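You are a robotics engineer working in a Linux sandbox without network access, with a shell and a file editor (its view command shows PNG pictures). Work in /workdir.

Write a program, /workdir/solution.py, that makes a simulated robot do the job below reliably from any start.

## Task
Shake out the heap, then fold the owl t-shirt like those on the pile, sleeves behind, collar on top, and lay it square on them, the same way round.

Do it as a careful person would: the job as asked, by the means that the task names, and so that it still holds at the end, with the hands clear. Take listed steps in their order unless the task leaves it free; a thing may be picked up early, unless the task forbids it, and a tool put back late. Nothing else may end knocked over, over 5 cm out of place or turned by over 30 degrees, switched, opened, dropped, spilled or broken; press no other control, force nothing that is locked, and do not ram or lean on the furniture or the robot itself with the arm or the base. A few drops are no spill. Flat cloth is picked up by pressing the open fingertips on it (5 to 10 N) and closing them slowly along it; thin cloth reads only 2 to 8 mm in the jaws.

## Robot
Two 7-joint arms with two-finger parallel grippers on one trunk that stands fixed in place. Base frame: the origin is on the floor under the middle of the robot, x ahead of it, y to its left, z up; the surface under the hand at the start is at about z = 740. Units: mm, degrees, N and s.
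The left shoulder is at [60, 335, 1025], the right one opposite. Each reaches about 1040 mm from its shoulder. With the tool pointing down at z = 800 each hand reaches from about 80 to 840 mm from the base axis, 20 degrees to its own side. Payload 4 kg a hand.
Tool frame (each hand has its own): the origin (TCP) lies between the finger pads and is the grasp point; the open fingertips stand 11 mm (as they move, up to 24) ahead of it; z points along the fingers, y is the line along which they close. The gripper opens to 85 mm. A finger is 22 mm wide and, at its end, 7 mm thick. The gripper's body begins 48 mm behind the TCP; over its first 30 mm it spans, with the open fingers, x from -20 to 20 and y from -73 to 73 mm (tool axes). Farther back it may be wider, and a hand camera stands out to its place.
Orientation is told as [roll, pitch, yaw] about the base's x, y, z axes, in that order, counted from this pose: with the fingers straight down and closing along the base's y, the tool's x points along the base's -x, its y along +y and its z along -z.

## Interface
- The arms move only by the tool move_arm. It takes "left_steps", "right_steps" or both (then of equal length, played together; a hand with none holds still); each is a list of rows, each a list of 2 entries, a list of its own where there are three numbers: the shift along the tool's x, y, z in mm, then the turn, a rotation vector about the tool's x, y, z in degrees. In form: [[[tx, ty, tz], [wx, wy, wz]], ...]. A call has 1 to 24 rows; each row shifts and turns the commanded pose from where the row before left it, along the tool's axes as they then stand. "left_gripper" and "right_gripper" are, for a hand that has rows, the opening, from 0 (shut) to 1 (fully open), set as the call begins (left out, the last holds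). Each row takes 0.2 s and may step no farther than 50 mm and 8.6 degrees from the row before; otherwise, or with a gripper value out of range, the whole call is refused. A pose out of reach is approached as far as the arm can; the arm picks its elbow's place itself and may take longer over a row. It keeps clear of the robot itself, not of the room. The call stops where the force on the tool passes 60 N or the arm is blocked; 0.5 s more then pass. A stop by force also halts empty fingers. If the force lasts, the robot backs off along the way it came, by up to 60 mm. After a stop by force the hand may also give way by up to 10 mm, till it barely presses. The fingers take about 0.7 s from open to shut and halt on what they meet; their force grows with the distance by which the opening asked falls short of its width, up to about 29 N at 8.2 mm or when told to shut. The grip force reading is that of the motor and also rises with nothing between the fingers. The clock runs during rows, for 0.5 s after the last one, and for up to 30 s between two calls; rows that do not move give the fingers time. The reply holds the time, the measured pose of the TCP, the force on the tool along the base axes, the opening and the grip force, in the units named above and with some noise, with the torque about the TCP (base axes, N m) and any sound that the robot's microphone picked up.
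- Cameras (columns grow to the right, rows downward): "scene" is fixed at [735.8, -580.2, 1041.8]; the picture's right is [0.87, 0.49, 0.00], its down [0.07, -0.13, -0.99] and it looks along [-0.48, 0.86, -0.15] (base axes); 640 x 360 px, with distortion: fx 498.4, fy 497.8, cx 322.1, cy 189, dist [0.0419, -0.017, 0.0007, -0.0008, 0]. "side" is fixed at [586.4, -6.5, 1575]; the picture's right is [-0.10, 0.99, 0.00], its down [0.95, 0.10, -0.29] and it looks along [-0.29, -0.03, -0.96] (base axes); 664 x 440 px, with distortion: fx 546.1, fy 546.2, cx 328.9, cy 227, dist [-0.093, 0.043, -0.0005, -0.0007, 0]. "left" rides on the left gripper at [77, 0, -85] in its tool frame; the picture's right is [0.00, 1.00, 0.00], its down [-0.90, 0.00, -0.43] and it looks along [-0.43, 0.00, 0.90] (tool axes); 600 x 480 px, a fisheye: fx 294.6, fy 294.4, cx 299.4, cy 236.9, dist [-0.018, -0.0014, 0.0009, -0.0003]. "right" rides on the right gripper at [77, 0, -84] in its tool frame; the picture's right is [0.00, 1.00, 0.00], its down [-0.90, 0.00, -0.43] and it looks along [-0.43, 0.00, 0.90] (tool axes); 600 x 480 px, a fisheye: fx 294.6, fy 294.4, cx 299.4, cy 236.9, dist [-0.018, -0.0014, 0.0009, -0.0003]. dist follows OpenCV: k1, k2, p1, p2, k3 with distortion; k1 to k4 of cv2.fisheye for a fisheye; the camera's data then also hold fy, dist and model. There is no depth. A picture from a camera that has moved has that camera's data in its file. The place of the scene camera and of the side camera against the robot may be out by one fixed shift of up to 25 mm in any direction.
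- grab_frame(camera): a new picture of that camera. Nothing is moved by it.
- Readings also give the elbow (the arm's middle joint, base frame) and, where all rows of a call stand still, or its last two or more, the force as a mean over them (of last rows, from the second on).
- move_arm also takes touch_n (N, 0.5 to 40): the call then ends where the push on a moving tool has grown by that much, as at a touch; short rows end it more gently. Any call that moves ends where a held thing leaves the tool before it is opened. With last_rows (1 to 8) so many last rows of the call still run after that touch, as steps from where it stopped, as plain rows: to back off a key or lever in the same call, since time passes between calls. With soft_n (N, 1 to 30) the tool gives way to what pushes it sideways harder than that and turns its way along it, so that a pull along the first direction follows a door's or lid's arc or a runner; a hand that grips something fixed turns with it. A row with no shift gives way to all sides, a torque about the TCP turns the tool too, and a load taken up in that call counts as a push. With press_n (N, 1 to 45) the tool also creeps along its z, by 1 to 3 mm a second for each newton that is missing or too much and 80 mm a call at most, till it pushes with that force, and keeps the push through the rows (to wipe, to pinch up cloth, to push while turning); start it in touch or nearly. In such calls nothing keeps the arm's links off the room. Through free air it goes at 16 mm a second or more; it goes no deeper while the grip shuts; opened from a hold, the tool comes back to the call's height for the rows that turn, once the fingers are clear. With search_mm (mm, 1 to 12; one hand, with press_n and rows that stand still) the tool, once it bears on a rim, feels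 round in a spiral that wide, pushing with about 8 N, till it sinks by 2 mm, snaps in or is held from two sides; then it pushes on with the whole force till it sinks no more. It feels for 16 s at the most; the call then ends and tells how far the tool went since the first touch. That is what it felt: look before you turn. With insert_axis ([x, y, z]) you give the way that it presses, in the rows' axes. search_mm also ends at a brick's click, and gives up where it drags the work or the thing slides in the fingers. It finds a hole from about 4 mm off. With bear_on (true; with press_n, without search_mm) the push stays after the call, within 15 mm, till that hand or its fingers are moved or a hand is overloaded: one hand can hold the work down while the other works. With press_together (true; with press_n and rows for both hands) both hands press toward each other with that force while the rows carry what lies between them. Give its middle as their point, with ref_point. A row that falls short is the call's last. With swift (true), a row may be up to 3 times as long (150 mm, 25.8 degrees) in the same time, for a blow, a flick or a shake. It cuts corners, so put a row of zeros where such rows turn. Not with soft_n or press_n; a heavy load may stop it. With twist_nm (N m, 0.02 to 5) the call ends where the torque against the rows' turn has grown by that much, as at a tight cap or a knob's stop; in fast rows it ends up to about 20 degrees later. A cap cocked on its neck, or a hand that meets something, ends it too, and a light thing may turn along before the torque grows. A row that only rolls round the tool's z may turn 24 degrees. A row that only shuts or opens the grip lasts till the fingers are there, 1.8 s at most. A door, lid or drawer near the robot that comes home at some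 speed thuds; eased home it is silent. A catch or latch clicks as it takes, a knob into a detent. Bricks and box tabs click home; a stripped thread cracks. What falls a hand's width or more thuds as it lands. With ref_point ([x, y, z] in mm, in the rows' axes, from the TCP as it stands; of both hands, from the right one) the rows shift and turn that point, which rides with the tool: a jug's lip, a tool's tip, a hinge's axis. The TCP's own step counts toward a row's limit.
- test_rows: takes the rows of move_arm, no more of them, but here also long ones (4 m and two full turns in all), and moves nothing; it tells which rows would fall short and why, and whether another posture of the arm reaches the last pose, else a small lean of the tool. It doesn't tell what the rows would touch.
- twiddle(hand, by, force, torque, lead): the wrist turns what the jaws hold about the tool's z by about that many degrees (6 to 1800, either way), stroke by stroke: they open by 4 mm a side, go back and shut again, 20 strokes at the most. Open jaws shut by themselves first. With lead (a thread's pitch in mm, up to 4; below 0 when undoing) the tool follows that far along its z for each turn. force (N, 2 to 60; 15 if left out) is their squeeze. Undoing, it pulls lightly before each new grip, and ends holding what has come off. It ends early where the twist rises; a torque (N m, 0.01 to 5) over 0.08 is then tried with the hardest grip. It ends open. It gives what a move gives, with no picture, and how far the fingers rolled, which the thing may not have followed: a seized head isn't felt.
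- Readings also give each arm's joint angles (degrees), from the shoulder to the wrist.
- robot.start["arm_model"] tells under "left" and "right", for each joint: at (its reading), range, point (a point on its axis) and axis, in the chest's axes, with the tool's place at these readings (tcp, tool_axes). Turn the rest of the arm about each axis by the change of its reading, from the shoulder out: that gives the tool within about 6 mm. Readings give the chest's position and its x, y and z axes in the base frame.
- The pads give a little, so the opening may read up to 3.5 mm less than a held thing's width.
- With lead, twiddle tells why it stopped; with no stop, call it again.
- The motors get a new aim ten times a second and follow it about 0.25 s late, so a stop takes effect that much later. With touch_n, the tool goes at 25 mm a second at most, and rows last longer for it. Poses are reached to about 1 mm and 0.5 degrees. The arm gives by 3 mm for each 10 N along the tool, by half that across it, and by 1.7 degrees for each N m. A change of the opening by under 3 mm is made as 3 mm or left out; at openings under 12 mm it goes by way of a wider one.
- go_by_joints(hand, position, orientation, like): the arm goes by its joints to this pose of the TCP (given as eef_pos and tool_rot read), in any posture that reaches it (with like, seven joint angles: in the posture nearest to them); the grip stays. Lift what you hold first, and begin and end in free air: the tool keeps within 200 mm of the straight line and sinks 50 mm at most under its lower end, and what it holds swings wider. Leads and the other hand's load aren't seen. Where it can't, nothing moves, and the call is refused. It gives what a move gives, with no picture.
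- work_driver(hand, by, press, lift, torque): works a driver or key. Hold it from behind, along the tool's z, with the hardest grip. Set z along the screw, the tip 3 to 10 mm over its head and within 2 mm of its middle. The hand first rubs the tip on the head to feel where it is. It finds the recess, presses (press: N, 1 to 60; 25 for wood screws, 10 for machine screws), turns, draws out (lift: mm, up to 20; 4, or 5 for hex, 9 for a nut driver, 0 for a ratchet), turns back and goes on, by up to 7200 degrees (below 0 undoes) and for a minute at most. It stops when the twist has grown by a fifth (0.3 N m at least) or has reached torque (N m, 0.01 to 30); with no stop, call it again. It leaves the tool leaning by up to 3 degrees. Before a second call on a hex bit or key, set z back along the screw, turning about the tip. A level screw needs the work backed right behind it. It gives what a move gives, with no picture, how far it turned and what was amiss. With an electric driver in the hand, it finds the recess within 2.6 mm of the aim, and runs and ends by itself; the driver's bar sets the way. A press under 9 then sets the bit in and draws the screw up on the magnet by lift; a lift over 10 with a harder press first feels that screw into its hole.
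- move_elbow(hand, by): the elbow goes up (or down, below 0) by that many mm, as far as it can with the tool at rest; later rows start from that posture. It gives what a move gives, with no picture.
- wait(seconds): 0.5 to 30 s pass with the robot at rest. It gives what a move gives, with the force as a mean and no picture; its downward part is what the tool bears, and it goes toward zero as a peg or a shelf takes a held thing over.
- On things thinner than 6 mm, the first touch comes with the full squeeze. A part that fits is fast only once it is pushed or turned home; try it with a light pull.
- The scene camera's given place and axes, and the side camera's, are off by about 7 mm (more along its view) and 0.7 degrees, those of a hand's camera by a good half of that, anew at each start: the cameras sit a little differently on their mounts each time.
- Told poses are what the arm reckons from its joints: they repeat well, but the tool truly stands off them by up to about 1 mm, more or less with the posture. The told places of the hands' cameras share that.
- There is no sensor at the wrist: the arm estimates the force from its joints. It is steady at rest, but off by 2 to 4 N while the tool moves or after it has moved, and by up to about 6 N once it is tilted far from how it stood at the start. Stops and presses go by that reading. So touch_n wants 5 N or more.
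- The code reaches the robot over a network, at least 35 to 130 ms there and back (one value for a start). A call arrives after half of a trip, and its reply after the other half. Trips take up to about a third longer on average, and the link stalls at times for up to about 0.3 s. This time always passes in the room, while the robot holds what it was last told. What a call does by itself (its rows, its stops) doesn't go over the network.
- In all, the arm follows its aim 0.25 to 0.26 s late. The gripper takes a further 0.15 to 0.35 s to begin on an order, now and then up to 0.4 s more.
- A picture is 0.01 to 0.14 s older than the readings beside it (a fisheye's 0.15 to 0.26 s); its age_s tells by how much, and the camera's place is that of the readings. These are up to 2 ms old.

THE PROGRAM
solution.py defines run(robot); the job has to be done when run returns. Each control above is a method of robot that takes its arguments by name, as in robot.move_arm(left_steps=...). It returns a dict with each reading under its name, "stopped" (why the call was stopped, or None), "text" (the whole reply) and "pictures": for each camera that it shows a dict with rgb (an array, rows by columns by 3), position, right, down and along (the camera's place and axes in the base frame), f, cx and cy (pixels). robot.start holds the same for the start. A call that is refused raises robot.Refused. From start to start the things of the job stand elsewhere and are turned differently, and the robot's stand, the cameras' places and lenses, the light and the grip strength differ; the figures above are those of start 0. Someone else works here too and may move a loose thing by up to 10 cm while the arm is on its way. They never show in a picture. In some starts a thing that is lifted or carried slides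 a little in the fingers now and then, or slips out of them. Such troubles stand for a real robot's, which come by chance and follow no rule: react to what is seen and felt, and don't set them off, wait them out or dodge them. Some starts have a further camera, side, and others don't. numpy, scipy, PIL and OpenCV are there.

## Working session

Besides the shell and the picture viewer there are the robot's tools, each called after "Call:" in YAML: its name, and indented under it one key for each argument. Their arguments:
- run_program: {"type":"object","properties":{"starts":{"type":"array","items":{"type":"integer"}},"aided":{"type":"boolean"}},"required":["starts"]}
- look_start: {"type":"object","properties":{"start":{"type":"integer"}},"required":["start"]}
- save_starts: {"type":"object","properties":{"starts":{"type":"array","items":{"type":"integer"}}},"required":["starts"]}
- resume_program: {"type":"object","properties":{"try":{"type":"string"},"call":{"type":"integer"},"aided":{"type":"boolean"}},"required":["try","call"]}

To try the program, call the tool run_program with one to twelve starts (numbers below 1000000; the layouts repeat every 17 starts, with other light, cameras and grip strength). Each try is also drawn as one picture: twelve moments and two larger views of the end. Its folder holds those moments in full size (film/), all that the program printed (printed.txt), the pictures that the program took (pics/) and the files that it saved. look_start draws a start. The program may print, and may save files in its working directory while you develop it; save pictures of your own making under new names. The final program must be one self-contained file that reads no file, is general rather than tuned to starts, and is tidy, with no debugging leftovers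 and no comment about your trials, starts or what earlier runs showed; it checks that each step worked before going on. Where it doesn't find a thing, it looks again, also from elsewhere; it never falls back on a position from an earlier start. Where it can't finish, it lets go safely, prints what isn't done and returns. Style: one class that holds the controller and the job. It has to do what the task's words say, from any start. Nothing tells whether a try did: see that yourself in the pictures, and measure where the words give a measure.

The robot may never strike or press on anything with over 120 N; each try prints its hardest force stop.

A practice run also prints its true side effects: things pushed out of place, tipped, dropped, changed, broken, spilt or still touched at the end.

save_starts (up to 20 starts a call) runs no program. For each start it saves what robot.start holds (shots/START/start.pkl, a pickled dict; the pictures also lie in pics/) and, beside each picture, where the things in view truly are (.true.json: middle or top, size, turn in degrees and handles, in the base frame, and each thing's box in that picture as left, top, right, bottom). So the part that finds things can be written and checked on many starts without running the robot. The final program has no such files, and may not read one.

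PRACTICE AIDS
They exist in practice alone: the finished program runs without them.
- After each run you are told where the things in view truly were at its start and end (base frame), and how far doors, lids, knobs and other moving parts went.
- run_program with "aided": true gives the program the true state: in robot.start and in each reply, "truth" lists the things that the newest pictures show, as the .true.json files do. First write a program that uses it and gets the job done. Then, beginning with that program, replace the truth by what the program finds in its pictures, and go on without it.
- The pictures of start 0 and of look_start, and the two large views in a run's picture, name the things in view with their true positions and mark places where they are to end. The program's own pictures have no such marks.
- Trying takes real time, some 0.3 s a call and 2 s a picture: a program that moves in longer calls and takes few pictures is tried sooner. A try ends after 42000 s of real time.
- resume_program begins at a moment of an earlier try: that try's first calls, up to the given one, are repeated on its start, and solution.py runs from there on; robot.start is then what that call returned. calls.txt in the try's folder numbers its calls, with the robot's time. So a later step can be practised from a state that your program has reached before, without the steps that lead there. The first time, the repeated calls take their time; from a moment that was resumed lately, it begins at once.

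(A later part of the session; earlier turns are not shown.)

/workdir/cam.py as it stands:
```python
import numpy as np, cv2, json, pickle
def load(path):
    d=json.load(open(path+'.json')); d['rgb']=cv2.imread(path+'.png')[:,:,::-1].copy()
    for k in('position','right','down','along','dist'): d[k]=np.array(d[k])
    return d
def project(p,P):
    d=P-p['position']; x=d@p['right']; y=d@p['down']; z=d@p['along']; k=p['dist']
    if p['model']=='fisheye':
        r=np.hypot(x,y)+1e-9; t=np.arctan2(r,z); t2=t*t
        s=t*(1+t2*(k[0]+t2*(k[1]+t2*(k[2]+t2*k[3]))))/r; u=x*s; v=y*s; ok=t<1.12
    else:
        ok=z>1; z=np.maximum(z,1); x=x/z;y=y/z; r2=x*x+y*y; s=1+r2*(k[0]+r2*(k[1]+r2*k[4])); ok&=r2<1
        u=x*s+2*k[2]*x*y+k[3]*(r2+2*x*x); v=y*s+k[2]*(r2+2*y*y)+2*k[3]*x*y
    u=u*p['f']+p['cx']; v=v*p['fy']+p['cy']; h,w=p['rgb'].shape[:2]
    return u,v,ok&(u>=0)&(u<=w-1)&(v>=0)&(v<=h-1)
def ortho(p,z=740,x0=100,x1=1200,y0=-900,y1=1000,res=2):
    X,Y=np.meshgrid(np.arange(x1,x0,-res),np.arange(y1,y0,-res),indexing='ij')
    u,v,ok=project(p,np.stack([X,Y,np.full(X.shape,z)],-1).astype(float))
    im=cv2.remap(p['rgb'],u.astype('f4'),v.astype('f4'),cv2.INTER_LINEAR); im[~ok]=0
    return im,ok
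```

```bash
cd /workdir && cat core.py arm.py
```

```text
"""Shake out the owl t-shirt, fold it like those on the pile and lay it on them."""
import contextlib
import itertools

import cv2
import numpy as np
from scipy import ndimage
from scipy.optimize import least_squares
from scipy.spatial.transform import Rotation

HANDS = ("left", "right")
SHOULDER = {"left": np.array([60.0, 335.0, 1025.0]), "right": np.array([60.0, -335.0, 1025.0])}
UPPER_ARM, FOREARM, HAND = 421.0, 314.5, 310.0
TOOL_DOWN = np.diag([-1.0, 1.0, -1.0])
TABLE = 740.0

# The top view: a grid over the table, indexed [x, y].
CELL = 2.0
ORIGIN = np.array([100.0, -1000.0])
GRID = np.stack(np.meshgrid(np.arange(ORIGIN[0], 1250, CELL), np.arange(ORIGIN[1], 1100, CELL),
                            indexing="ij"), -1).astype(np.float32)


def vec(*values):
    return np.array(values, float)


def unit(degrees):
    return vec(np.cos(np.radians(degrees)), np.sin(np.radians(degrees)))


def bearing(v):
    return float(np.degrees(np.arctan2(v[1], v[0])))


def length(v):
    return float(np.linalg.norm(v))


def wrap(angle, middle=0.0, period=360.0):
    return (angle - middle + period / 2) % period - period / 2 + middle


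def axes(degrees):
    """Rows: the direction itself and the one to its left."""
    return np.array([unit(degrees), unit(degrees + 90)])


def tool_axes(pose):
    """A pose is [x, y, z, yaw, lean x, lean y]; the fingers point towards the lean."""
    lean, yaw = np.radians([[pose[5], -pose[4], 0.0], [0.0, 0.0, pose[3]]])
    return cv2.Rodrigues(lean)[0] @ cv2.Rodrigues(yaw)[0] @ TOOL_DOWN


def project(picture, points):
    """Column and row of points in a hand camera's fisheye picture."""
    d = points - picture["position"]
    x, y, z = d @ picture["right"], d @ picture["down"], d @ picture["along"]
    r = np.hypot(x, y) + 1e-9
    t = np.arctan2(r, z)
    k = picture["dist"]
    scale = t * np.polyval([k[3], k[2], k[1], k[0], 1.0], t * t) / r
    return x * scale * picture["f"] + picture["cx"], y * scale * picture["fy"] + picture["cy"]


def top_view(picture, z):
    """The picture laid on the level z, and how far each cell can be trusted (0: not seen)."""
    u, v = project(picture, np.dstack([GRID, np.full(GRID.shape[:2], z, np.float32)]))
    rgb = cv2.remap(picture["rgb"], u.astype(np.float32), v.astype(np.float32), cv2.INTER_LINEAR)
    rows, columns = picture["rgb"].shape[:2]
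    across, down = np.abs(u - picture["cx"]), v - picture["cy"]
    clear_of_fingers = np.maximum(28 - down, np.minimum(68 - across, 140 - down))
    margin = np.minimum.reduce([u, v, columns - 1 - u, rows - 1 - v, clear_of_fingers,
                                318 - np.hypot(across, down)])
    slant = np.linalg.norm(GRID - picture["position"][:2], axis=-1) / (picture["position"][2] - z)
    return rgb.astype(np.float32), np.clip(margin / 15, 0, 1) / (1 + slant ** 2) ** 1.5


def teal(rgb):
    r, g, b = np.moveaxis(rgb, -1, 0)
    return (g - r > 0.08 * (g + r) + 2) & (b > 0.65 * g) & (b < 1.3 * g)


def pink(rgb, depth=1.18):
    r, g, b = np.moveaxis(rgb, -1, 0)
    return (r > depth * g + 4) & (b > 0.95 * g) & (r > b)


def patches(mask, least):
    """Connected parts of a mask with their holes filled, the largest first (least: mm2)."""
    outlines, _ = cv2.findContours(mask.astype(np.uint8), cv2.RETR_EXTERNAL, cv2.CHAIN_APPROX_NONE)
    outlines = [o for o in outlines if cv2.contourArea(o) * CELL ** 2 >= least]
    outlines.sort(key=cv2.contourArea, reverse=True)
    return [cv2.drawContours(np.zeros(mask.shape, np.uint8), [o], 0, 1, -1) > 0 for o in outlines]


def grow(mask, mm):
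    size = 2 * int(round(abs(mm) / CELL)) + 1
    disc = cv2.getStructuringElement(cv2.MORPH_ELLIPSE, (size, size))
    return (cv2.dilate if mm > 0 else cv2.erode)(mask.astype(np.uint8), disc) > 0


def cloth(rgb):
    return grow(grow(grow(teal(rgb) | pink(rgb), 2), -6), 4)


def outline(mask):
    """The mask's rim as points 3 mm apart, anticlockwise."""
    rim = max(cv2.findContours(mask.astype(np.uint8), cv2.RETR_EXTERNAL, cv2.CHAIN_APPROX_NONE)[0], key=len)
    rim = ndimage.gaussian_filter1d(rim[:, 0, ::-1] * CELL + ORIGIN, 1.0, axis=0, mode="wrap")
    if cv2.contourArea(rim.astype(np.float32), oriented=True) < 0:
        rim = rim[::-1]
    rim = np.vstack([rim, rim[:1]])
    way = np.concatenate([[0], np.cumsum(np.linalg.norm(np.diff(rim, axis=0), axis=1))])
    return np.stack([np.interp(np.arange(0, way[-1], 3.0), way, rim[:, i]) for i in (0, 1)], 1)


def owls(rgb):
    """Owl prints that lie open: their middles, and the bearings from belly to head."""
    found = []
    green, redness = teal(rgb), rgb[..., 0] / (rgb[..., 1] + 1)
    for patch in patches(grow(grow(pink(rgb), 16), -16), 4000):
        ring = grow(patch, 24) & ~grow(patch, 10)
        if green[ring].mean() > 0.6 and patch.sum() * CELL ** 2 < 12000:
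            belly = patch & (redness >= np.percentile(redness[patch], 70))
            middle = GRID[patch].mean(0)
            found.append((middle, bearing(middle - GRID[belly].mean(0))))
    return found


def remount(picture, error):
    """The picture with its camera shifted (mm) and turned (degrees) along its own axes."""
    frame = np.array([picture["right"], picture["down"], picture["along"]])
    right, down, along = Rotation.from_rotvec(error[3:], degrees=True).as_matrix().T @ frame
    return dict(picture, position=picture["position"] + error[:3] @ frame, right=right, down=down, along=along)


def mount_errors(shots):
    """How each hand's camera sits on its mount: rays to the same feature have to meet."""
    sift, found = cv2.SIFT_create(2500, contrastThreshold=0.008), []
    for _, picture in shots:
        rgb, weight = top_view(picture, TABLE + 20)
        gray = cv2.cvtColor(rgb.astype(np.uint8), cv2.COLOR_RGB2GRAY)
        keys, marks = sift.detectAndCompute(gray, grow(weight > 0.1, -8).astype(np.uint8))
        places = np.array([k.pt[::-1] for k in keys]).reshape(-1, 2) * CELL + ORIGIN
        rays = np.insert(places, 2, TABLE + 20, axis=1) - picture["position"]
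        found.append((places, marks, rays @ np.array([picture[k] for k in ("right", "down", "along")]).T))
    pairs = []
    for i, j in itertools.combinations(range(len(shots)), 2):
        if min(len(found[i][0]), len(found[j][0])) > 1:
            good = [(m.queryIdx, m.trainIdx) for m, n in cv2.BFMatcher().knnMatch(found[i][1], found[j][1], 2)
                    if m.distance < 0.75 * n.distance
                    and length(found[i][0][m.queryIdx] - found[j][0][m.trainIdx]) < 60]
            if good:
                a, b = np.array(good).T
                pairs.append((i, j, found[i][2][a], found[j][2][b]))

    def misses(errors):
        cameras = [remount(picture, errors.reshape(2, 6)[HANDS.index(hand)]) for hand, picture in shots]
        frames = [np.array([c["right"], c["down"], c["along"]]) for c in cameras]
        out = []
        for i, j, a, b in pairs:
            base = cameras[j]["position"] - cameras[i]["position"]
            a, b = a @ frames[i], b @ frames[j]
            normal = np.cross(base, a + b)
            out.append(np.sum((b - a) * normal, 1) / (np.linalg.norm(normal, axis=1) + 1e-9))
        return np.concatenate(out + [[]])

    spread, errors = np.tile([2.5, 2.5, 2.5, 0.25, 0.25, 0.25], 2), np.zeros(12)
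    for slack in (12, 6, 3, 1.5, 1.5):
        weight = 0.5 / (1 + (misses(errors) / slack) ** 2)
        errors = least_squares(lambda e: np.concatenate([misses(e) * weight, e / spread]), errors).x
    return dict(zip(HANDS, errors.reshape(2, 6)))


def folded_box(mask, heading):
    """Middle, heading, length and width of a folded shirt whose collar points about this way."""
    rim = outline(mask)
    for _ in range(3):
        local = (rim - rim.mean(0)) @ axes(heading).T
        low, high = local.min(0), local.max(0)
        middle, half = (low + high) / 2, (high - low) / 2
        along, across = (local - middle).T
        sides = [(np.abs(along) < 0.6 * half[0]) & (sign * across > 0) for sign in (1, -1)]
        end = (np.abs(across) < 0.65 * half[1]) & (along < 0)
        slopes = [np.polyfit(along[s], across[s], 1)[0] for s in sides] + [-np.polyfit(across[end], along[end], 1)[0]]
        heading += np.degrees(np.arctan(np.mean(slopes)))
    left, right = (np.median(across[s]) for s in sides)
    back, front = np.median(along[end]), along.max()
    centre = rim.mean(0) + (middle + vec(front + back, left + right) / 2) @ axes(heading)
    return centre, heading, front - back, left - right
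from core import *

TIP = 24.0
LEANS = np.array(sorted(itertools.product(range(-72, 73, 3), repeat=2), key=length), float)
LEANS = LEANS[np.linalg.norm(LEANS, axis=1) <= 72]
TILTS = np.array(sorted(range(-60, 61, 2), key=abs), float)
# Balls that fill a hand: x, y, z in the tool's axes, and radius.
HAND_BALLS = np.array([[0, 0, 0, 18], [0, 42, -55, 24], [0, -42, -55, 24], [0, 0, -115, 48], [77, 0, -92, 32],
                       [0, 0, -180, 50], [0, 0, -245, 50], [0, 0, -310, 55]], float)


def pointing(lean):
    angle = np.radians(np.linalg.norm(lean, axis=-1, keepdims=True))
    return np.concatenate([np.radians(lean) * np.sinc(angle / np.pi), -np.cos(angle)], -1)


def arm_posture(hand, tip, fingers):
    """Elbow and wrist with the elbow up, and by how much the arm is overtaxed (mm)."""
    wrist = tip - (HAND + TIP) * fingers - SHOULDER[hand]
    reach = np.linalg.norm(wrist, axis=-1, keepdims=True)
    out = wrist / reach
    up = vec(0, 0, 1) - out * out[..., 2:]
    up /= np.linalg.norm(up, axis=-1, keepdims=True) + 1e-9
    span = np.clip(reach, 250, 733)
    along = (UPPER_ARM ** 2 - FOREARM ** 2 + span ** 2) / (2 * span)
    elbow = out * along + up * np.sqrt(UPPER_ARM ** 2 - along ** 2)
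    bend = np.degrees(np.arccos(np.clip(np.sum((out * span - elbow) * fingers, -1) / FOREARM, -1, 1)))
    strain = np.maximum(0, np.abs(reach[..., 0] - 497) - 217) + 5 * np.maximum(0, bend - 106)
    return elbow + SHOULDER[hand], wrist + SHOULDER[hand], strain


def eased(hand, pose, leans=LEANS, back=0.0):
    """The pose with the least added lean that the arm is at ease with; back: drawn back along the fingers."""
    leans = pose[4:] + leans
    fingers = pointing(leans)
    tips = pose[:3] - back * fingers
    best = np.argmin(arm_posture(hand, tips, fingers)[2] + np.arange(len(leans)) * 1e-5)
    return vec(*tips[best], pose[3], *leans[best])


def in_reach(hand, pose):
    """The pose, drawn towards the shoulder if the arm is too short for it."""
    wrist = pose[:3] - (HAND + TIP) * pointing(pose[4:]) - SHOULDER[hand]
    excess = length(wrist[:2]) - np.sqrt(max(0.0, 726.0 ** 2 - wrist[2] ** 2))
    return pose - max(0.0, excess) * vec(*unit(bearing(wrist)), 0, 0, 0, 0)


def easy_yaw(hand, pose):
    """The yaw at which the wrist's last joint stands in the middle of its range."""
    return 180 + bearing(pose[:3] - (HAND + TIP) * pointing(pose[4:]) - SHOULDER[hand])


def turn_between(a, b):
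    return np.degrees(np.arccos(np.clip((np.sum(tool_axes(a) * tool_axes(b)) - 1) / 2, -1, 1)))


def lifted_clear(pose):
    """The pose raised by as much as its lean brings a corner of the fingertips down."""
    return pose + vec(0, 0, np.abs(tool_axes(pose)[2, :2]) @ vec(11, 25), 0, 0, 0)


def arm_balls(hand, pose):
    frame = tool_axes(pose)
    elbow, wrist, _ = arm_posture(hand, pose[:3], frame[:, 2])
    links = np.vstack([np.linspace(SHOULDER[hand], elbow, 5)[1:], np.linspace(elbow, wrist, 4)[1:-1]])
    centres = np.vstack([pose[:3] + (HAND_BALLS[:, :3] - vec(0, 0, TIP)) @ frame.T, links])
    return np.column_stack([centres, np.concatenate([HAND_BALLS[:, 3], [55] * len(links)])])


def arm_gap(a, b):
    """The least gap between two arms, given as balls (moment, ball, x y z radius)."""
    a, b = a[..., :, None, :], b[..., None, :, :]
    return float(np.min(np.linalg.norm(a[..., :3] - b[..., :3], axis=-1) - a[..., 3] - b[..., 3]))
```

```bash
cd /workdir && cat see.py; cat vs.py ends.py tt.py
```

```text
from arm import *
from collections import namedtuple

# The shirt as it lies flat (mm).
BODY_WIDTH, BODY_LENGTH = 320.0, 428.0

Frame = namedtuple("Frame", "origin heading")


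def at(frame, along, across=0.0):
    return frame.origin + vec(along, across) @ axes(frame.heading)


def within(frame, points):
    """Coordinates of points along and across a frame."""
    return np.moveaxis((points - frame.origin) @ axes(frame.heading).T, -1, 0)


def cells(points):
    index = np.clip(np.round((points - ORIGIN) / CELL).astype(int), 0, np.array(GRID.shape[:2]) - 1)
    return index[..., 0], index[..., 1]


def overview(pictures, z):
    """Top view of the level z: its colours, where every picture shows cloth, and what is seen at all."""
    views = [top_view(picture, z) for picture in pictures]
    total = sum(weight for _, weight in views)
    rgb = sum(rgb * weight[..., None] for rgb, weight in views) / np.maximum(total, 1e-9)[..., None]
    seen = np.any([weight > 0.08 for _, weight in views], 0)
    return rgb, seen & np.all([cloth(colours) | (weight <= 0.08) for colours, weight in views], 0), seen


def table_top(rgb, seen, inside):
    """The table round a point on it: it ends where the picture first gets darker along a straight line."""
    light = np.log(cv2.GaussianBlur(rgb.max(-1), (0, 0), 1.0) + 5)
    light[~grow(seen, -6) | grow(cloth(rgb), 40)] = np.nan
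    way = np.arange(60, 900, CELL)
    samples = np.stack(np.meshgrid(way, np.arange(-300, 301, 12.0), indexing="ij"), -1)
    top = np.ones(GRID.shape[:2], bool)
    for side in (0, 90, 180, 270):
        headings = side + np.arange(-10, 11, 1.0)
        rows = np.array([light[cells(inside + samples @ axes(heading))] for heading in headings])
        drops = np.clip(rows[:, :-6] - rows[:, 6:], -0.5, 0.5)
        drop = np.nansum(drops, 2) / np.maximum(np.isfinite(drops).sum(2), 25)
        drop = ndimage.uniform_filter1d(drop, 5, axis=1)
        edges = np.flatnonzero(drop.max(0) > 0.2)
        if len(edges):
            window = drop[:, :edges[0] + 15]
            turn, step = np.unravel_index(window.argmax(), window.shape)
            top &= within(Frame(inside, headings[turn]), GRID)[0] < way[step + 3]
    return top


def owl_sightings(pictures, z):
    """For each picture that shows a whole owl: the camera's place, and the owl's middle and heading on the level z."""
    found = []
    for picture in pictures:
        rgb, weight = top_view(picture, z)
        whole = grow(weight > 0.1, -70)
        found += [(picture["position"], *owl) for owl in owls(rgb) if whole[cells(owl[0])]][:1]
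    return found


def meeting_point(rays):
    """The point that is nearest to all these rays (origin, direction)."""
    across = [np.eye(3) - np.outer(d, d) / (d @ d) for _, d in rays]
    return np.linalg.solve(sum(across), sum(a @ origin for a, (origin, _) in zip(across, rays)))


def find_hem(rim):
    """The end of the cloth that is most like the shirt's hem, and by how much it differs from one (mm)."""

    def fit(heading):
        along, across = within(Frame(0.0, heading), rim)
        start = along.min()
        slices = [across[np.abs(along - start - depth) < 6] for depth in (30, 55, 80, 105, 130)]
        if not all(map(len, slices)):
            return np.inf, None
        left, right = np.array([(s.max(), s.min()) for s in slices]).T
        middle, width = np.mean(left + right) / 2, np.mean(left - right)
        ends = [along[np.abs(across - middle - offset) < 6] for offset in np.linspace(-0.42, 0.42, 7) * width]
        end = np.array([e.min() for e in ends])
        misfit = left.std() + right.std() + 2 * end.std() + abs(width - BODY_WIDTH) / 3
        return misfit, Frame(vec(np.median(end), middle) @ axes(heading), heading)

    return min((fit(heading) for heading in np.arange(-180, 180, 2.0)), key=lambda found: found[0])


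def hem_corners(rim, hem):
    """The left and the right corner, as seen from the hem."""
    along, across = within(hem, rim)
    return [rim[np.argmax(np.where(along < 90, side * across - along, -np.inf))] for side in (1, -1)]


def find_collar(rim, frame):
    """The middle between the collar's two peaks at the frame's far end, or None if the collar does not lie open."""
    along, across = within(frame, rim)
    top = (along > along.max() - 60) & (np.abs(across) < 150)
    left, right = (rim[top][np.argmax((along + 0.2 * side * across)[top])] for side in (1, -1))
    neck = Frame((left + right) / 2, bearing(left - right) - 90)
    dip, beside = within(neck, rim[top])
    dip = dip[np.abs(beside) < 15]
    return neck.origin if 75 < length(left - right) < 130 and len(dip) and dip.max() < -4 else None


def side_edges(rim, frame, stations):
    """How far the cloth reaches to the left and to the right of the frame at these places along it."""
    along, across = within(frame, rim)
    slices = [across[np.abs(along - u) < 7] for u in stations]
    return np.array([(s.max(), s.min()) if len(s) else (0, 0) for s in slices]).T


def centred(rim, frame, stations):
    """The frame, shifted and turned onto the line midway between the cloth's sides."""
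    slope, offset = np.polyfit(stations, side_edges(rim, frame, stations).mean(0), 1)
    return Frame(at(frame, 0, offset), frame.heading + np.degrees(np.arctan(slope)))


def lies_face_up(rgb, mask, hem):
    """The owl's belly is towards the hem, unless the owl shows on a flap that is turned over."""
    belly = mask & pink(rgb, 1.7)
    along = within(hem, GRID)[0]
    return belly.sum() * CELL ** 2 > 300 and along[belly].mean() < along[mask & pink(rgb)].mean() + 4


def farthest_pair(rim):
    spans = np.linalg.norm(rim[:, None] - rim[None], axis=-1)
    return rim[list(np.unravel_index(spans.argmax(), spans.shape))]


def inward(mask, point):
    """The bearing from a corner of the cloth into it."""
    near = GRID[mask]
    return bearing(near[np.linalg.norm(near - point, axis=1) < 40].mean(0) - point)
import sys,glob,re,cv2,numpy as np
# vs.py RUN pattern scale cols : sheets of saved top views, one row per start when cols is 0
run,pat=sys.argv[1:3]; sc=float(sys.argv[3]); cols=int(sys.argv[4]); sel=eval(sys.argv[5]) if len(sys.argv)>5 else None
rows=[]
for d in sorted(glob.glob(f'runs/{run}*'),key=lambda d:int(re.findall(r'start(\d+)',d)[0])):
    n=int(re.findall(r'start(\d+)',d)[0]); r=[]
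    if sel and n not in sel: continue
    for f in sorted(glob.glob(f'{d}/v*.png')):
        if not re.search(pat,f.split('/')[-1]): continue
        im=cv2.imread(f); im=cv2.resize(im,None,fx=sc,fy=sc,interpolation=cv2.INTER_AREA if sc<1 else cv2.INTER_CUBIC)
        cv2.putText(im,f'{n} '+f.split('/')[-1][1:-4],(3,12),0,.42,(0,0,200),1); r.append(im)
    if r: rows.append(r)
T=[t for r in rows for t in r]; h=max(t.shape[0] for t in T); w=max(t.shape[1] for t in T)
if cols: rows=[T[i:i+cols] for i in range(0,len(T),cols)]
m=max(map(len,rows)); Z=np.zeros((h,w,3),np.uint8)
cv2.imwrite('view/a.png',np.vstack([np.hstack([cv2.copyMakeBorder(t,0,h-t.shape[0],0,w-t.shape[1],0) for t in r]+[Z]*(m-len(r))) for r in rows]))
import cv2,numpy as np,glob,sys
from cam import load
from see import *
import re
run=sys.argv[1]; rows=[]
for i in eval(sys.argv[2]):
    d=f'runs/{run}_start{i}'; r=[]
    l=[l for l in open(d+'/printed.txt') if '# pile' in l][-1]; c=vec(*eval(re.search(r'\[.*?\]',l).group()),800)
    for cam in ('left','right'):
        f=sorted(glob.glob(f'{d}/pics/*_{cam}.png'))[-1]; p=load(f[:-4]); u,v=project(p,c); im=np.pad(cv2.imread(f),((120,120),(120,120),(0,0)))
        im=cv2.resize(im[int(v)+10:int(v)+230,int(u)+10:int(u)+230],None,fx=1.5,fy=1.5,interpolation=cv2.INTER_CUBIC); cv2.putText(im,str(i),(4,16),0,.6,(0,0,200),2); r.append(im)
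    rows.append(np.hstack(r))
while len(rows)%3: rows.append(rows[0]*0)
cv2.imwrite('view/a.png',np.vstack([np.hstack(rows[k:k+3]) for k in range(0,len(rows),3)]))
import sys,re,glob,numpy as np,ast
run=sys.argv[1]; sel=eval(sys.argv[2]) if len(sys.argv)>2 else None; last=int(sys.argv[3]) if len(sys.argv)>3 else 99
for d in sorted(glob.glob(f'runs/{run}*'),key=lambda d:int(re.findall(r'start(\d+)',d)[0])):
    n=int(re.findall(r'start(\d+)',d)[0])
    if sel and n not in sel: continue
    print('==',n); tags=[f.split('/')[-1][1:-4] for f in sorted(glob.glob(d+'/v*.png'))]
    L=[l for l in open(d+'/printed.txt') if l.startswith('   truth')]
    for t,l in list(zip(tags,L))[-last:]:
        m=re.match(r'\s+truth (.*) neck (.*) open (.*) top (.*) corners (.*)',l)
        oc,nk,op,top,co=[np.array(ast.literal_eval(x),float) for x in m.groups()]
        f=lambda p:f'({p[0]-nk[0]:.0f},{p[1]-nk[1]:.0f},{p[2]:.0f})'
        print(f'{t:9s} neck {nk.astype(int).tolist()} hem',f(oc[0]),f(oc[1]),f'd={np.linalg.norm(oc[0]-oc[1]):.0f}','cuffs',f(oc[2]),f(oc[3]),f'd={np.linalg.norm(oc[2]-oc[3]):.0f}','open',op,'top',top)
```

```bash
cd /workdir && for d in runs/010_start*; do echo "== $d"; grep -E 'SETB|# strip|# packet|# hem|UNW|! [^s]' $d/printed.txt | cut -c1-220; done; python ends.py 010 "[0,7,10,16,1,11,12,9,14]"
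```

```text
== runs/010_start0
   # hem 10 ([489.0, -39.0], 98.0) False None None
   # hem 8 ([767.0, 47.0], 178.0) False [337.7, 52.8] 429.5
   # strip [158.0, 156.0, 155.0, 219.0, 187.0] [-154.0, -158.0, -157.0, -209.0, -164.0] [0.0, 0.0]
   # strip [146.0, 150.0, 153.0, 219.0, 183.0] [-64.0, -90.0, -95.0, -94.0, -98.0] [-10.9, -12.3]
   # strip [90.0, 82.0, 95.0, 100.0, 101.0] [-62.0, -87.0, -91.0, -88.0, -94.0] [-8.7, -3.1]
   # strip [95.0, 87.0, 92.0, 96.0, 95.0] [-57.0, -84.0, -92.0, -93.0, -101.0] [0.0, -12.7]
   # packet -234.0 [112.0, 102.0, 96.0, 90.0] [-97.0, -100.0, -100.0, -109.0] [[-211.0, 90.0], [-212.0, -74.0]]
== runs/010_start1
   # hem 7 ([591.0, 9.0], -96.0) True None None
   # hem 11 ([863.0, -91.0], -178.0) False [474.6, -103.4] 388.2
   # strip [157.0, 152.0, 160.0, 215.0, 182.0] [-148.0, -152.0, -154.0, -173.0, -189.0] [0.0, 0.0]
   # strip [157.0, 153.0, 158.0, 215.0, 179.0] [-84.0, -100.0, -106.0, -111.0, -116.0] [-5.6, -8.9]
   # strip [96.0, 101.0, 87.0, 90.0, 91.0] [-80.0, -98.0, -106.0, -110.0, -114.0] [-8.4, -7.0]
   # strip [70.0, 106.0, 95.0, 99.0, 103.0] [-73.0, -92.0, -99.0, -99.0, -101.0] [-0.0, 6.8]
   # packet -212.2 [100.0, 101.0, 102.0, 100.0] [-99.0, -101.0, -104.0, -106.0] [[-194.0, 81.0], [-192.0, -77.0]]
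== runs/010_start10
   # hem 8 ([409.0, 23.0], 84.0) False None None
   # hem 8 ([691.0, 65.0], 168.0) False [272.5, 149.2] 427.0
   # strip [159.0, 157.0, 159.0, 200.0, 178.0] [-155.0, -158.0, -158.0, -197.0, -170.0] [0.0, 0.0]
   # strip [150.0, 150.0, 156.0, 202.0, 176.0] [-65.0, -88.0, -97.0, -104.0, -113.0] [-9.0, -11.0]
   # strip [103.0, 98.0, 92.0, 84.0, 81.0] [-62.0, -85.0, -96.0, -103.0, -110.0] [-13.4, -5.9]
   # strip [90.0, 93.0, 94.0, 92.0, 96.0] [-73.0, -85.0, -94.0, -93.0, -94.0] [-0.0, 11.5]
   # packet -230.7 [105.0, 100.0, 94.0, 87.0] [-91.0, -97.0, -103.0, -105.0] [[-206.0, 83.0], [-219.0, -69.0]]
== runs/010_start11
   # hem 8 ([446.0, -75.0], 98.0) False None None
   # hem 8 ([676.0, 1.0], -180.0) False [250.8, -5.8] 425.3
   # strip [158.0, 155.0, 155.0, 213.0, 180.0] [-154.0, -158.0, -159.0, -195.0, -179.0] [0.0, 0.0]
   # strip [146.0, 145.0, 147.0, 211.0, 170.0] [-105.0, -106.0, -103.0, -103.0, -104.0] [-4.0, -6.5]
   # strip [86.0, 89.0, 89.0, 91.0, 94.0] [-96.0, -98.0, -97.0, -100.0, -100.0] [-9.1, -3.4]
   # strip [88.0, 93.0, 93.0, 95.0, 98.0] [-92.0, -94.0, -93.0, -95.0, -98.0] [0.0, 0.4]
   # packet -223.9 [91.0, 95.0, 100.0, 100.0] [-94.0, -96.0, -98.0, -97.0] [[-210.0, 70.0], [-203.0, -72.0]]
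== runs/010_start12
   # hem 15 ([542.0, 16.0], 86.0) False None None
   # hem 9 ([768.0, 87.0], -178.0) False [340.5, 63.9] 427.8
   # strip [153.0, 156.0, 155.0, 202.0, 176.0] [-154.0, -157.0, -160.0, -208.0, -188.0] [0.0, 0.0]
   # strip [143.0, 148.0, 149.0, 204.0, 167.0] [-104.0, -105.0, -103.0, -102.0, -104.0] [-3.1, -3.1]
   # strip [84.0, 88.0, 87.0, 89.0, 92.0] [-92.0, -97.0, -97.0, -98.0, -97.0] [-10.4, 2.1]
   # strip [89.0, 94.0, 93.0, 91.0, 94.0] [-85.0, -91.0, -94.0, -94.0, -95.0] [0.0, 4.5]
   # packet -218.0 [101.0, 96.0, 94.0, 92.0] [-88.0, -95.0, -99.0, -99.0] [[-198.0, 76.0], [-206.0, -67.0]]
== runs/010_start14
   # hem 9 ([406.0, 158.0], 86.0) False None None
   # hem 8 ([698.0, 203.0], 170.0) False [269.5, 274.8] 434.5
   # strip [155.0, 159.0, 158.0, 222.0, 180.0] [-157.0, -158.0, -158.0, -198.0, -167.0] [0.0, 0.0]
   # strip [145.0, 148.0, 148.0, 216.0, 161.0] [-106.0, -105.0, -103.0, -96.0, -100.0] [-10.6, -15.6]
   # strip [99.0, 99.0, 97.0, 99.0, 91.0] [-92.0, -95.0, -97.0, -94.0, -95.0] [-16.5, -11.0]
   # strip [96.0, 98.0, 97.0, 97.0, 94.0] [-92.0, -96.0, -99.0, -94.0, -95.0] [0.0, -11.1]
   # packet -215.0 [97.0, 97.0, 96.0, 93.0] [-96.0, -95.0, -97.0, -97.0] [[-199.0, 74.0], [-200.0, -73.0]]
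== runs/010_start16
   # hem 10 ([452.0, 1.0], 76.0) False None None
   # hem 13 ([720.0, 57.0], -180.0) False [288.6, 65.0] 431.2
   # strip [158.0, 155.0, 157.0, 214.0, 173.0] [-153.0, -158.0, -159.0, -207.0, -183.0] [0.0, 0.0]
   # strip [156.0, 153.0, 155.0, 214.0, 170.0] [-68.0, -83.0, -97.0, -102.0, -104.0] [-5.2, -8.7]
   # strip [93.0, 99.0, 101.0, 102.0, 100.0] [-68.0, -83.0, -93.0, -94.0, -94.0] [-9.1, 2.3]
   # strip [85.0, 92.0, 96.0, 98.0, 98.0] [-75.0, -87.0, -97.0, -98.0, -98.0] [0.0, -0.3]
   # packet -216.8 [104.0, 101.0, 101.0, 97.0] [-97.0, -99.0, -102.0, -100.0] [[-200.0, 80.0], [-202.0, -74.0]]
== runs/010_start2
   # hem 8 ([429.0, 72.0], 90.0) False None None
   # hem 8 ([713.0, 113.0], 172.0) False [283.5, 181.2] 434.7
   # strip [159.0, 162.0, 162.0, 196.0, 184.0] [-160.0, -160.0, -157.0, -227.0, -163.0] [0.0, 0.0]
SETBACK there is no cloth in the left hand
== runs/010_start4
   # hem 7 ([602.0, 236.0], 76.0) True None None
   # hem 9 ([869.0, 312.0], 166.0) False [502.0, 397.7] 377.2
   # hem 12 ([861.0, 315.0], 172.0) False [482.1, 365.0] 382.5
   # strip [155.0, 155.0, 156.0, 215.0, 181.0] [-152.0, -154.0, -154.0, -174.0, -169.0] [0.0, 0.0]
SETBACK there is no cloth in the left hand
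== runs/010_start6
   # hem 12 ([401.0, 403.0], 68.0) False None None
   # hem 25 ([728.0, 442.0], 174.0) False [315.8, 468.7] 413.4
   # strip [138.0, 155.0, 159.0, 193.0, 177.0] [-151.0, -150.0, -149.0, -206.0, -157.0] [0.0, 0.0]
   # strip [134.0, 147.0, 152.0, 193.0, 166.0] [-104.0, -107.0, -107.0, -105.0, -114.0] [-3.8, -6.5]
     ! right hand out of reach, approached as far as the arm can: row 17 (row 17: joint 1 at its end (1 is at the shoulder); short by 43.0 mm and 1.0 degrees) [-22.7, 21.4, 15.1, 65.3, -17.7, 96.3, 36.0] [175.3, -36.7, 9
SETBACK an arm was stopped on its way
== runs/010_start7
   # hem 9 ([559.0, -58.0], 82.0) False None None
   # hem 11 ([820.0, 47.0], -176.0) False [394.7, 27.5] 425.3
   # strip [152.0, 158.0, 159.0, 207.0, 180.0] [-153.0, -155.0, -156.0, -208.0, -164.0] [0.0, 0.0]
   # strip [152.0, 156.0, 158.0, 207.0, 178.0] [-74.0, -77.0, -94.0, -101.0, -104.0] [-3.9, -9.1]
   # strip [101.0, 108.0, 105.0, 99.0, 100.0] [-85.0, -79.0, -94.0, -99.0, -98.0] [-8.1, 0.7]
   # strip [89.0, 98.0, 98.0, 97.0, 102.0] [-101.0, -87.0, -98.0, -99.0, -98.0] [-0.0, 3.3]
   # packet -227.7 [111.0, 110.0, 110.0, 106.0] [-101.0, -111.0, -112.0, -101.0] [[-206.0, 89.0], [-207.0, -78.0]]
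== runs/010_start9
   # hem 10 ([454.0, 33.0], 98.0) False None None
   # hem 7 ([725.0, 121.0], -180.0) False [300.7, 117.8] 424.6
   # strip [157.0, 157.0, 158.0, 213.0, 182.0] [-157.0, -157.0, -156.0, -193.0, -167.0] [0.0, 0.0]
   # strip [143.0, 147.0, 150.0, 219.0, 169.0] [-117.0, -123.0, -122.0, -115.0, -112.0] [-7.4, -6.7]
   # strip [79.0, 89.0, 94.0, 87.0, 84.0] [-103.0, -111.0, -112.0, -109.0, -104.0] [-14.7, 4.8]
   # strip [87.0, 99.0, 104.0, 98.0, 95.0] [-91.0, -101.0, -104.0, -98.0, -96.0] [-0.0, 15.7]
   # packet -223.5 [103.0, 99.0, 97.0, 96.0] [-104.0, -97.0, -100.0, -95.0] [[-209.0, 81.0], [-204.0, -81.0]]
```

View /workdir/view/a.png

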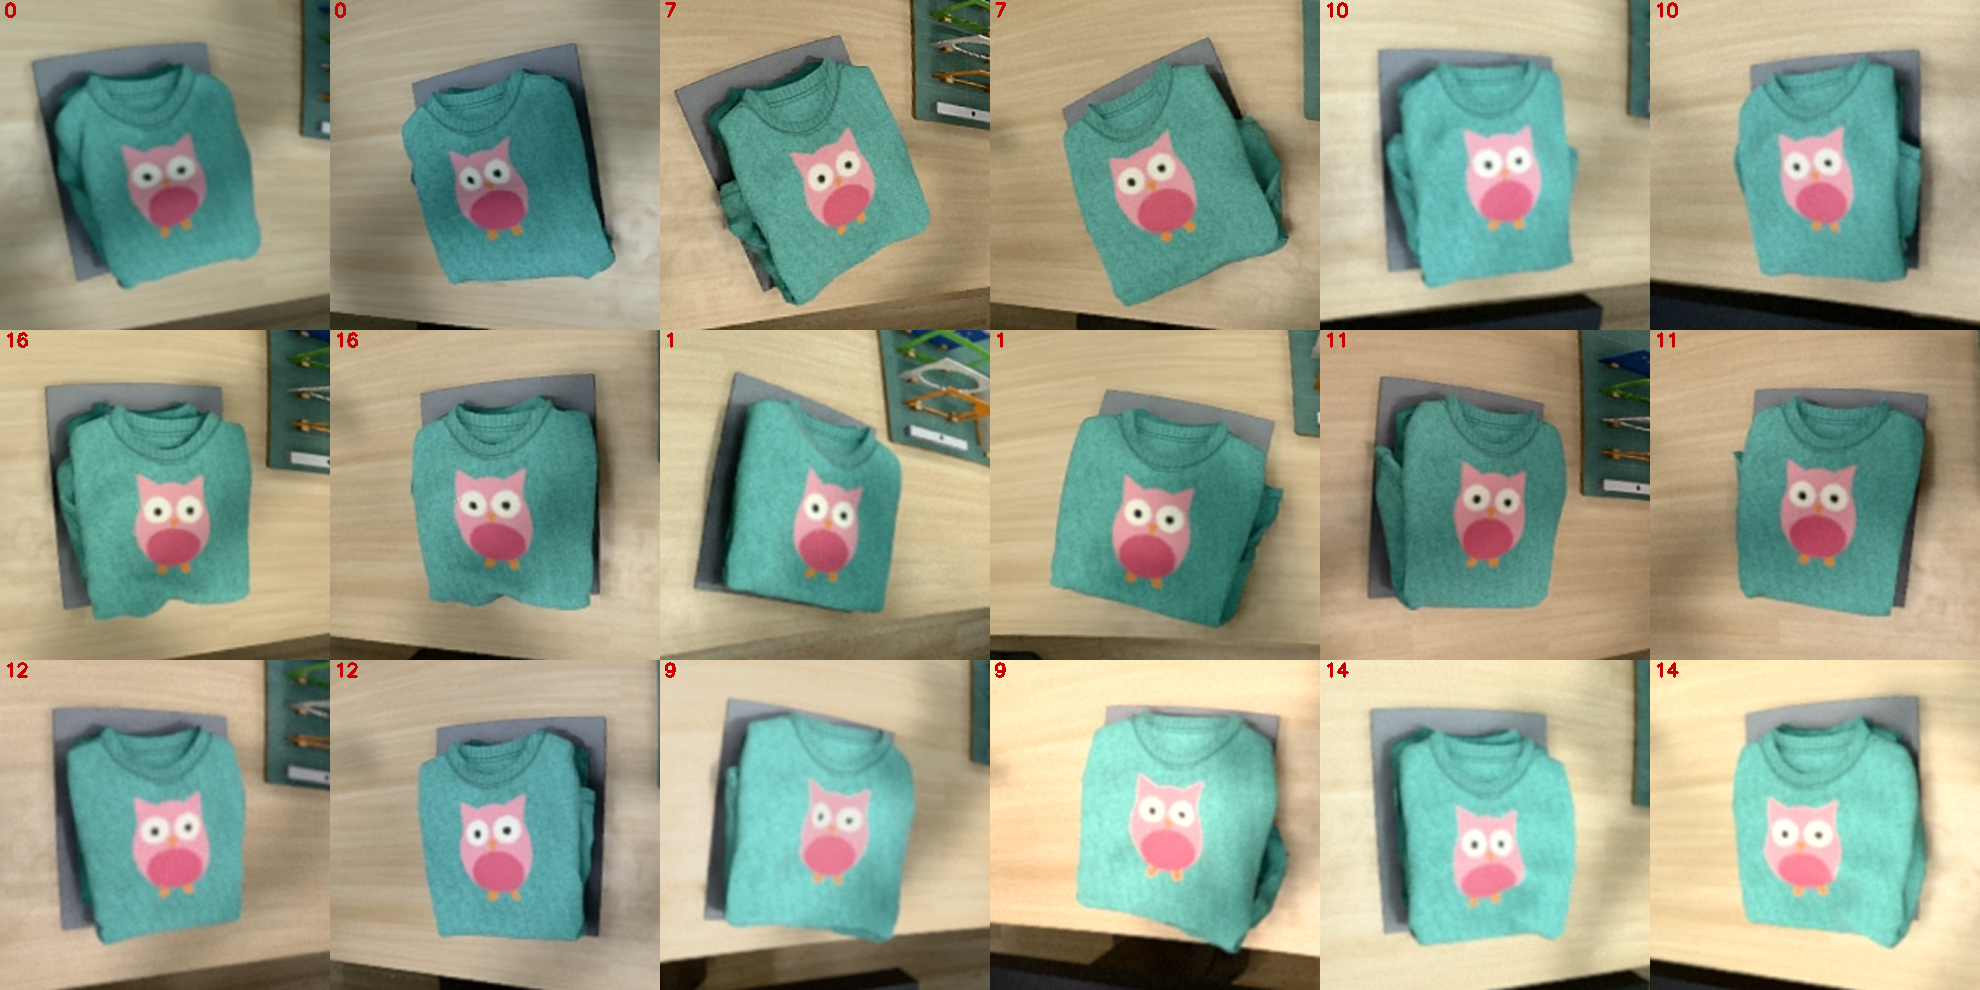

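```bash
cd /workdir && python vs.py 010 '0[3-9]|1[0-9]' 0.9 0 "[11,12,14,9,2,4]"; python tt.py 010 "[0,7,10,16,1,11,12,9,14]" 3
```

```text
== 0
05_side   neck [360, 55, 742] hem (420,39,758) (413,-75,760) d=114 cuffs (87,1,773) (70,-31,751) d=42 open 0.5 top 782.0
06_H      neck [368, 52, 742] hem (46,41,776) (28,-55,762) d=99 cuffs (91,-2,768) (70,-35,750) d=43 open 0.3 top 798.0
07_end    neck [610, -299, 789] hem (-65,86,769) (-60,-90,801) d=179 cuffs (-79,-38,792) (-56,-42,798) d=24 open 0.33 top 828.0
== 1
07_side   neck [490, -100, 742] hem (341,16,766) (353,-32,752) d=51 cuffs (87,-21,766) (59,50,750) d=78 open 0.5 top 788.0
08_H      neck [495, -97, 742] hem (73,19,767) (85,-21,768) d=42 cuffs (99,2,754) (60,49,749) d=61 open 0.28 top 797.0
09_end    neck [651, -627, 789] hem (-8,72,811) (-64,-124,752) d=212 cuffs (-84,2,793) (-48,47,810) d=60 open 0.34 top 822.0
== 7
05_side   neck [413, 27, 742] hem (414,93,742) (409,-66,757) d=160 cuffs (110,-21,748) (123,47,753) d=69 open 0.55 top 778.0
06_H      neck [416, 22, 742] hem (63,102,772) (35,-68,767) d=172 cuffs (118,-24,749) (125,50,751) d=74 open 0.32 top 791.0
07_end    neck [636, -324, 789] hem (-115,64,765) (-32,-127,748) d=209 cuffs (-91,-72,804) (-122,3,803) d=81 open 0.36 top 820.0
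== 9
07_side   neck [321, 113, 742] hem (409,60,754) (404,-55,770) d=116 cuffs (75,-37,760) (122,60,768) d=108 open 0.56 top 783.0
08_H      neck [325, 119, 742] hem (32,45,746) (29,-61,760) d=107 cuffs (65,-36,751) (110,53,763) d=100 open 0.3 top 783.0
09_end    neck [525, -290, 786] hem (-56,131,782) (-156,-110,742) d=264 cuffs (-87,-71,788) (-98,83,797) d=155 open 0.38 top 817.0
== 10
05_side   neck [293, 153, 742] hem (417,-31,750) (392,-146,759) d=118 cuffs (105,-32,765) (119,23,754) d=58 open 0.52 top 781.0
06_H      neck [303, 164, 742] hem (73,67,774) (25,-44,762) d=122 cuffs (99,-41,759) (119,11,752) d=56 open 0.3 top 798.0
07_end    neck [493, -237, 789] hem (-86,103,776) (-76,-88,792) d=192 cuffs (-87,-9,804) (-115,44,800) d=60 open 0.34 top 824.0
== 11
07_side   neck [269, -4, 742] hem (420,54,756) (397,-47,758) d=104 cuffs (84,3,778) (115,39,761) d=50 open 0.55 top 785.0
08_H      neck [274, -2, 742] hem (10,42,758) (39,-56,755) d=102 cuffs (71,14,763) (108,40,759) d=45 open 0.29 top 786.0
09_end    neck [558, -457, 789] hem (-46,136,770) (-86,-55,805) d=198 cuffs (-63,21,792) (-80,56,793) d=39 open 0.33 top 822.0
== 12
07_side   neck [361, 59, 742] hem (405,73,749) (387,7,751) d=68 cuffs (98,-19,769) (103,22,759) d=42 open 0.53 top 780.0
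08_H      neck [371, 64, 742] hem (5,49,747) (21,-15,750) d=66 cuffs (82,-24,759) (103,17,758) d=46 open 0.27 top 780.0
09_end    neck [604, -293, 789] hem (-48,61,795) (-47,-51,796) d=112 cuffs (-75,-49,798) (-80,-9,793) d=41 open 0.3 top 821.0
== 14
07_side   neck [297, 280, 742] hem (406,-48,755) (385,-116,758) d=71 cuffs (104,-27,760) (131,27,769) d=61 open 0.56 top 780.0
08_H      neck [306, 281, 742] hem (11,15,744) (-10,-67,746) d=85 cuffs (102,-26,758) (118,31,761) d=59 open 0.28 top 781.0
09_end    neck [518, -117, 789] hem (-33,60,791) (-79,-105,759) d=174 cuffs (-97,-11,796) (-101,54,798) d=65 open 0.32 top 825.0
== 16
05_side   neck [309, 62, 742] hem (421,49,757) (410,-50,763) d=100 cuffs (113,-24,761) (117,12,754) d=37 open 0.53 top 777.0
06_H      neck [323, 66, 742] hem (6,53,765) (13,-24,745) d=80 cuffs (104,-25,752) (116,11,753) d=38 open 0.28 top 798.0
07_end    neck [561, -301, 789] hem (-46,106,772) (-37,-54,792) d=161 cuffs (-101,-17,807) (-95,29,809) d=46 open 0.32 top 824.0
```

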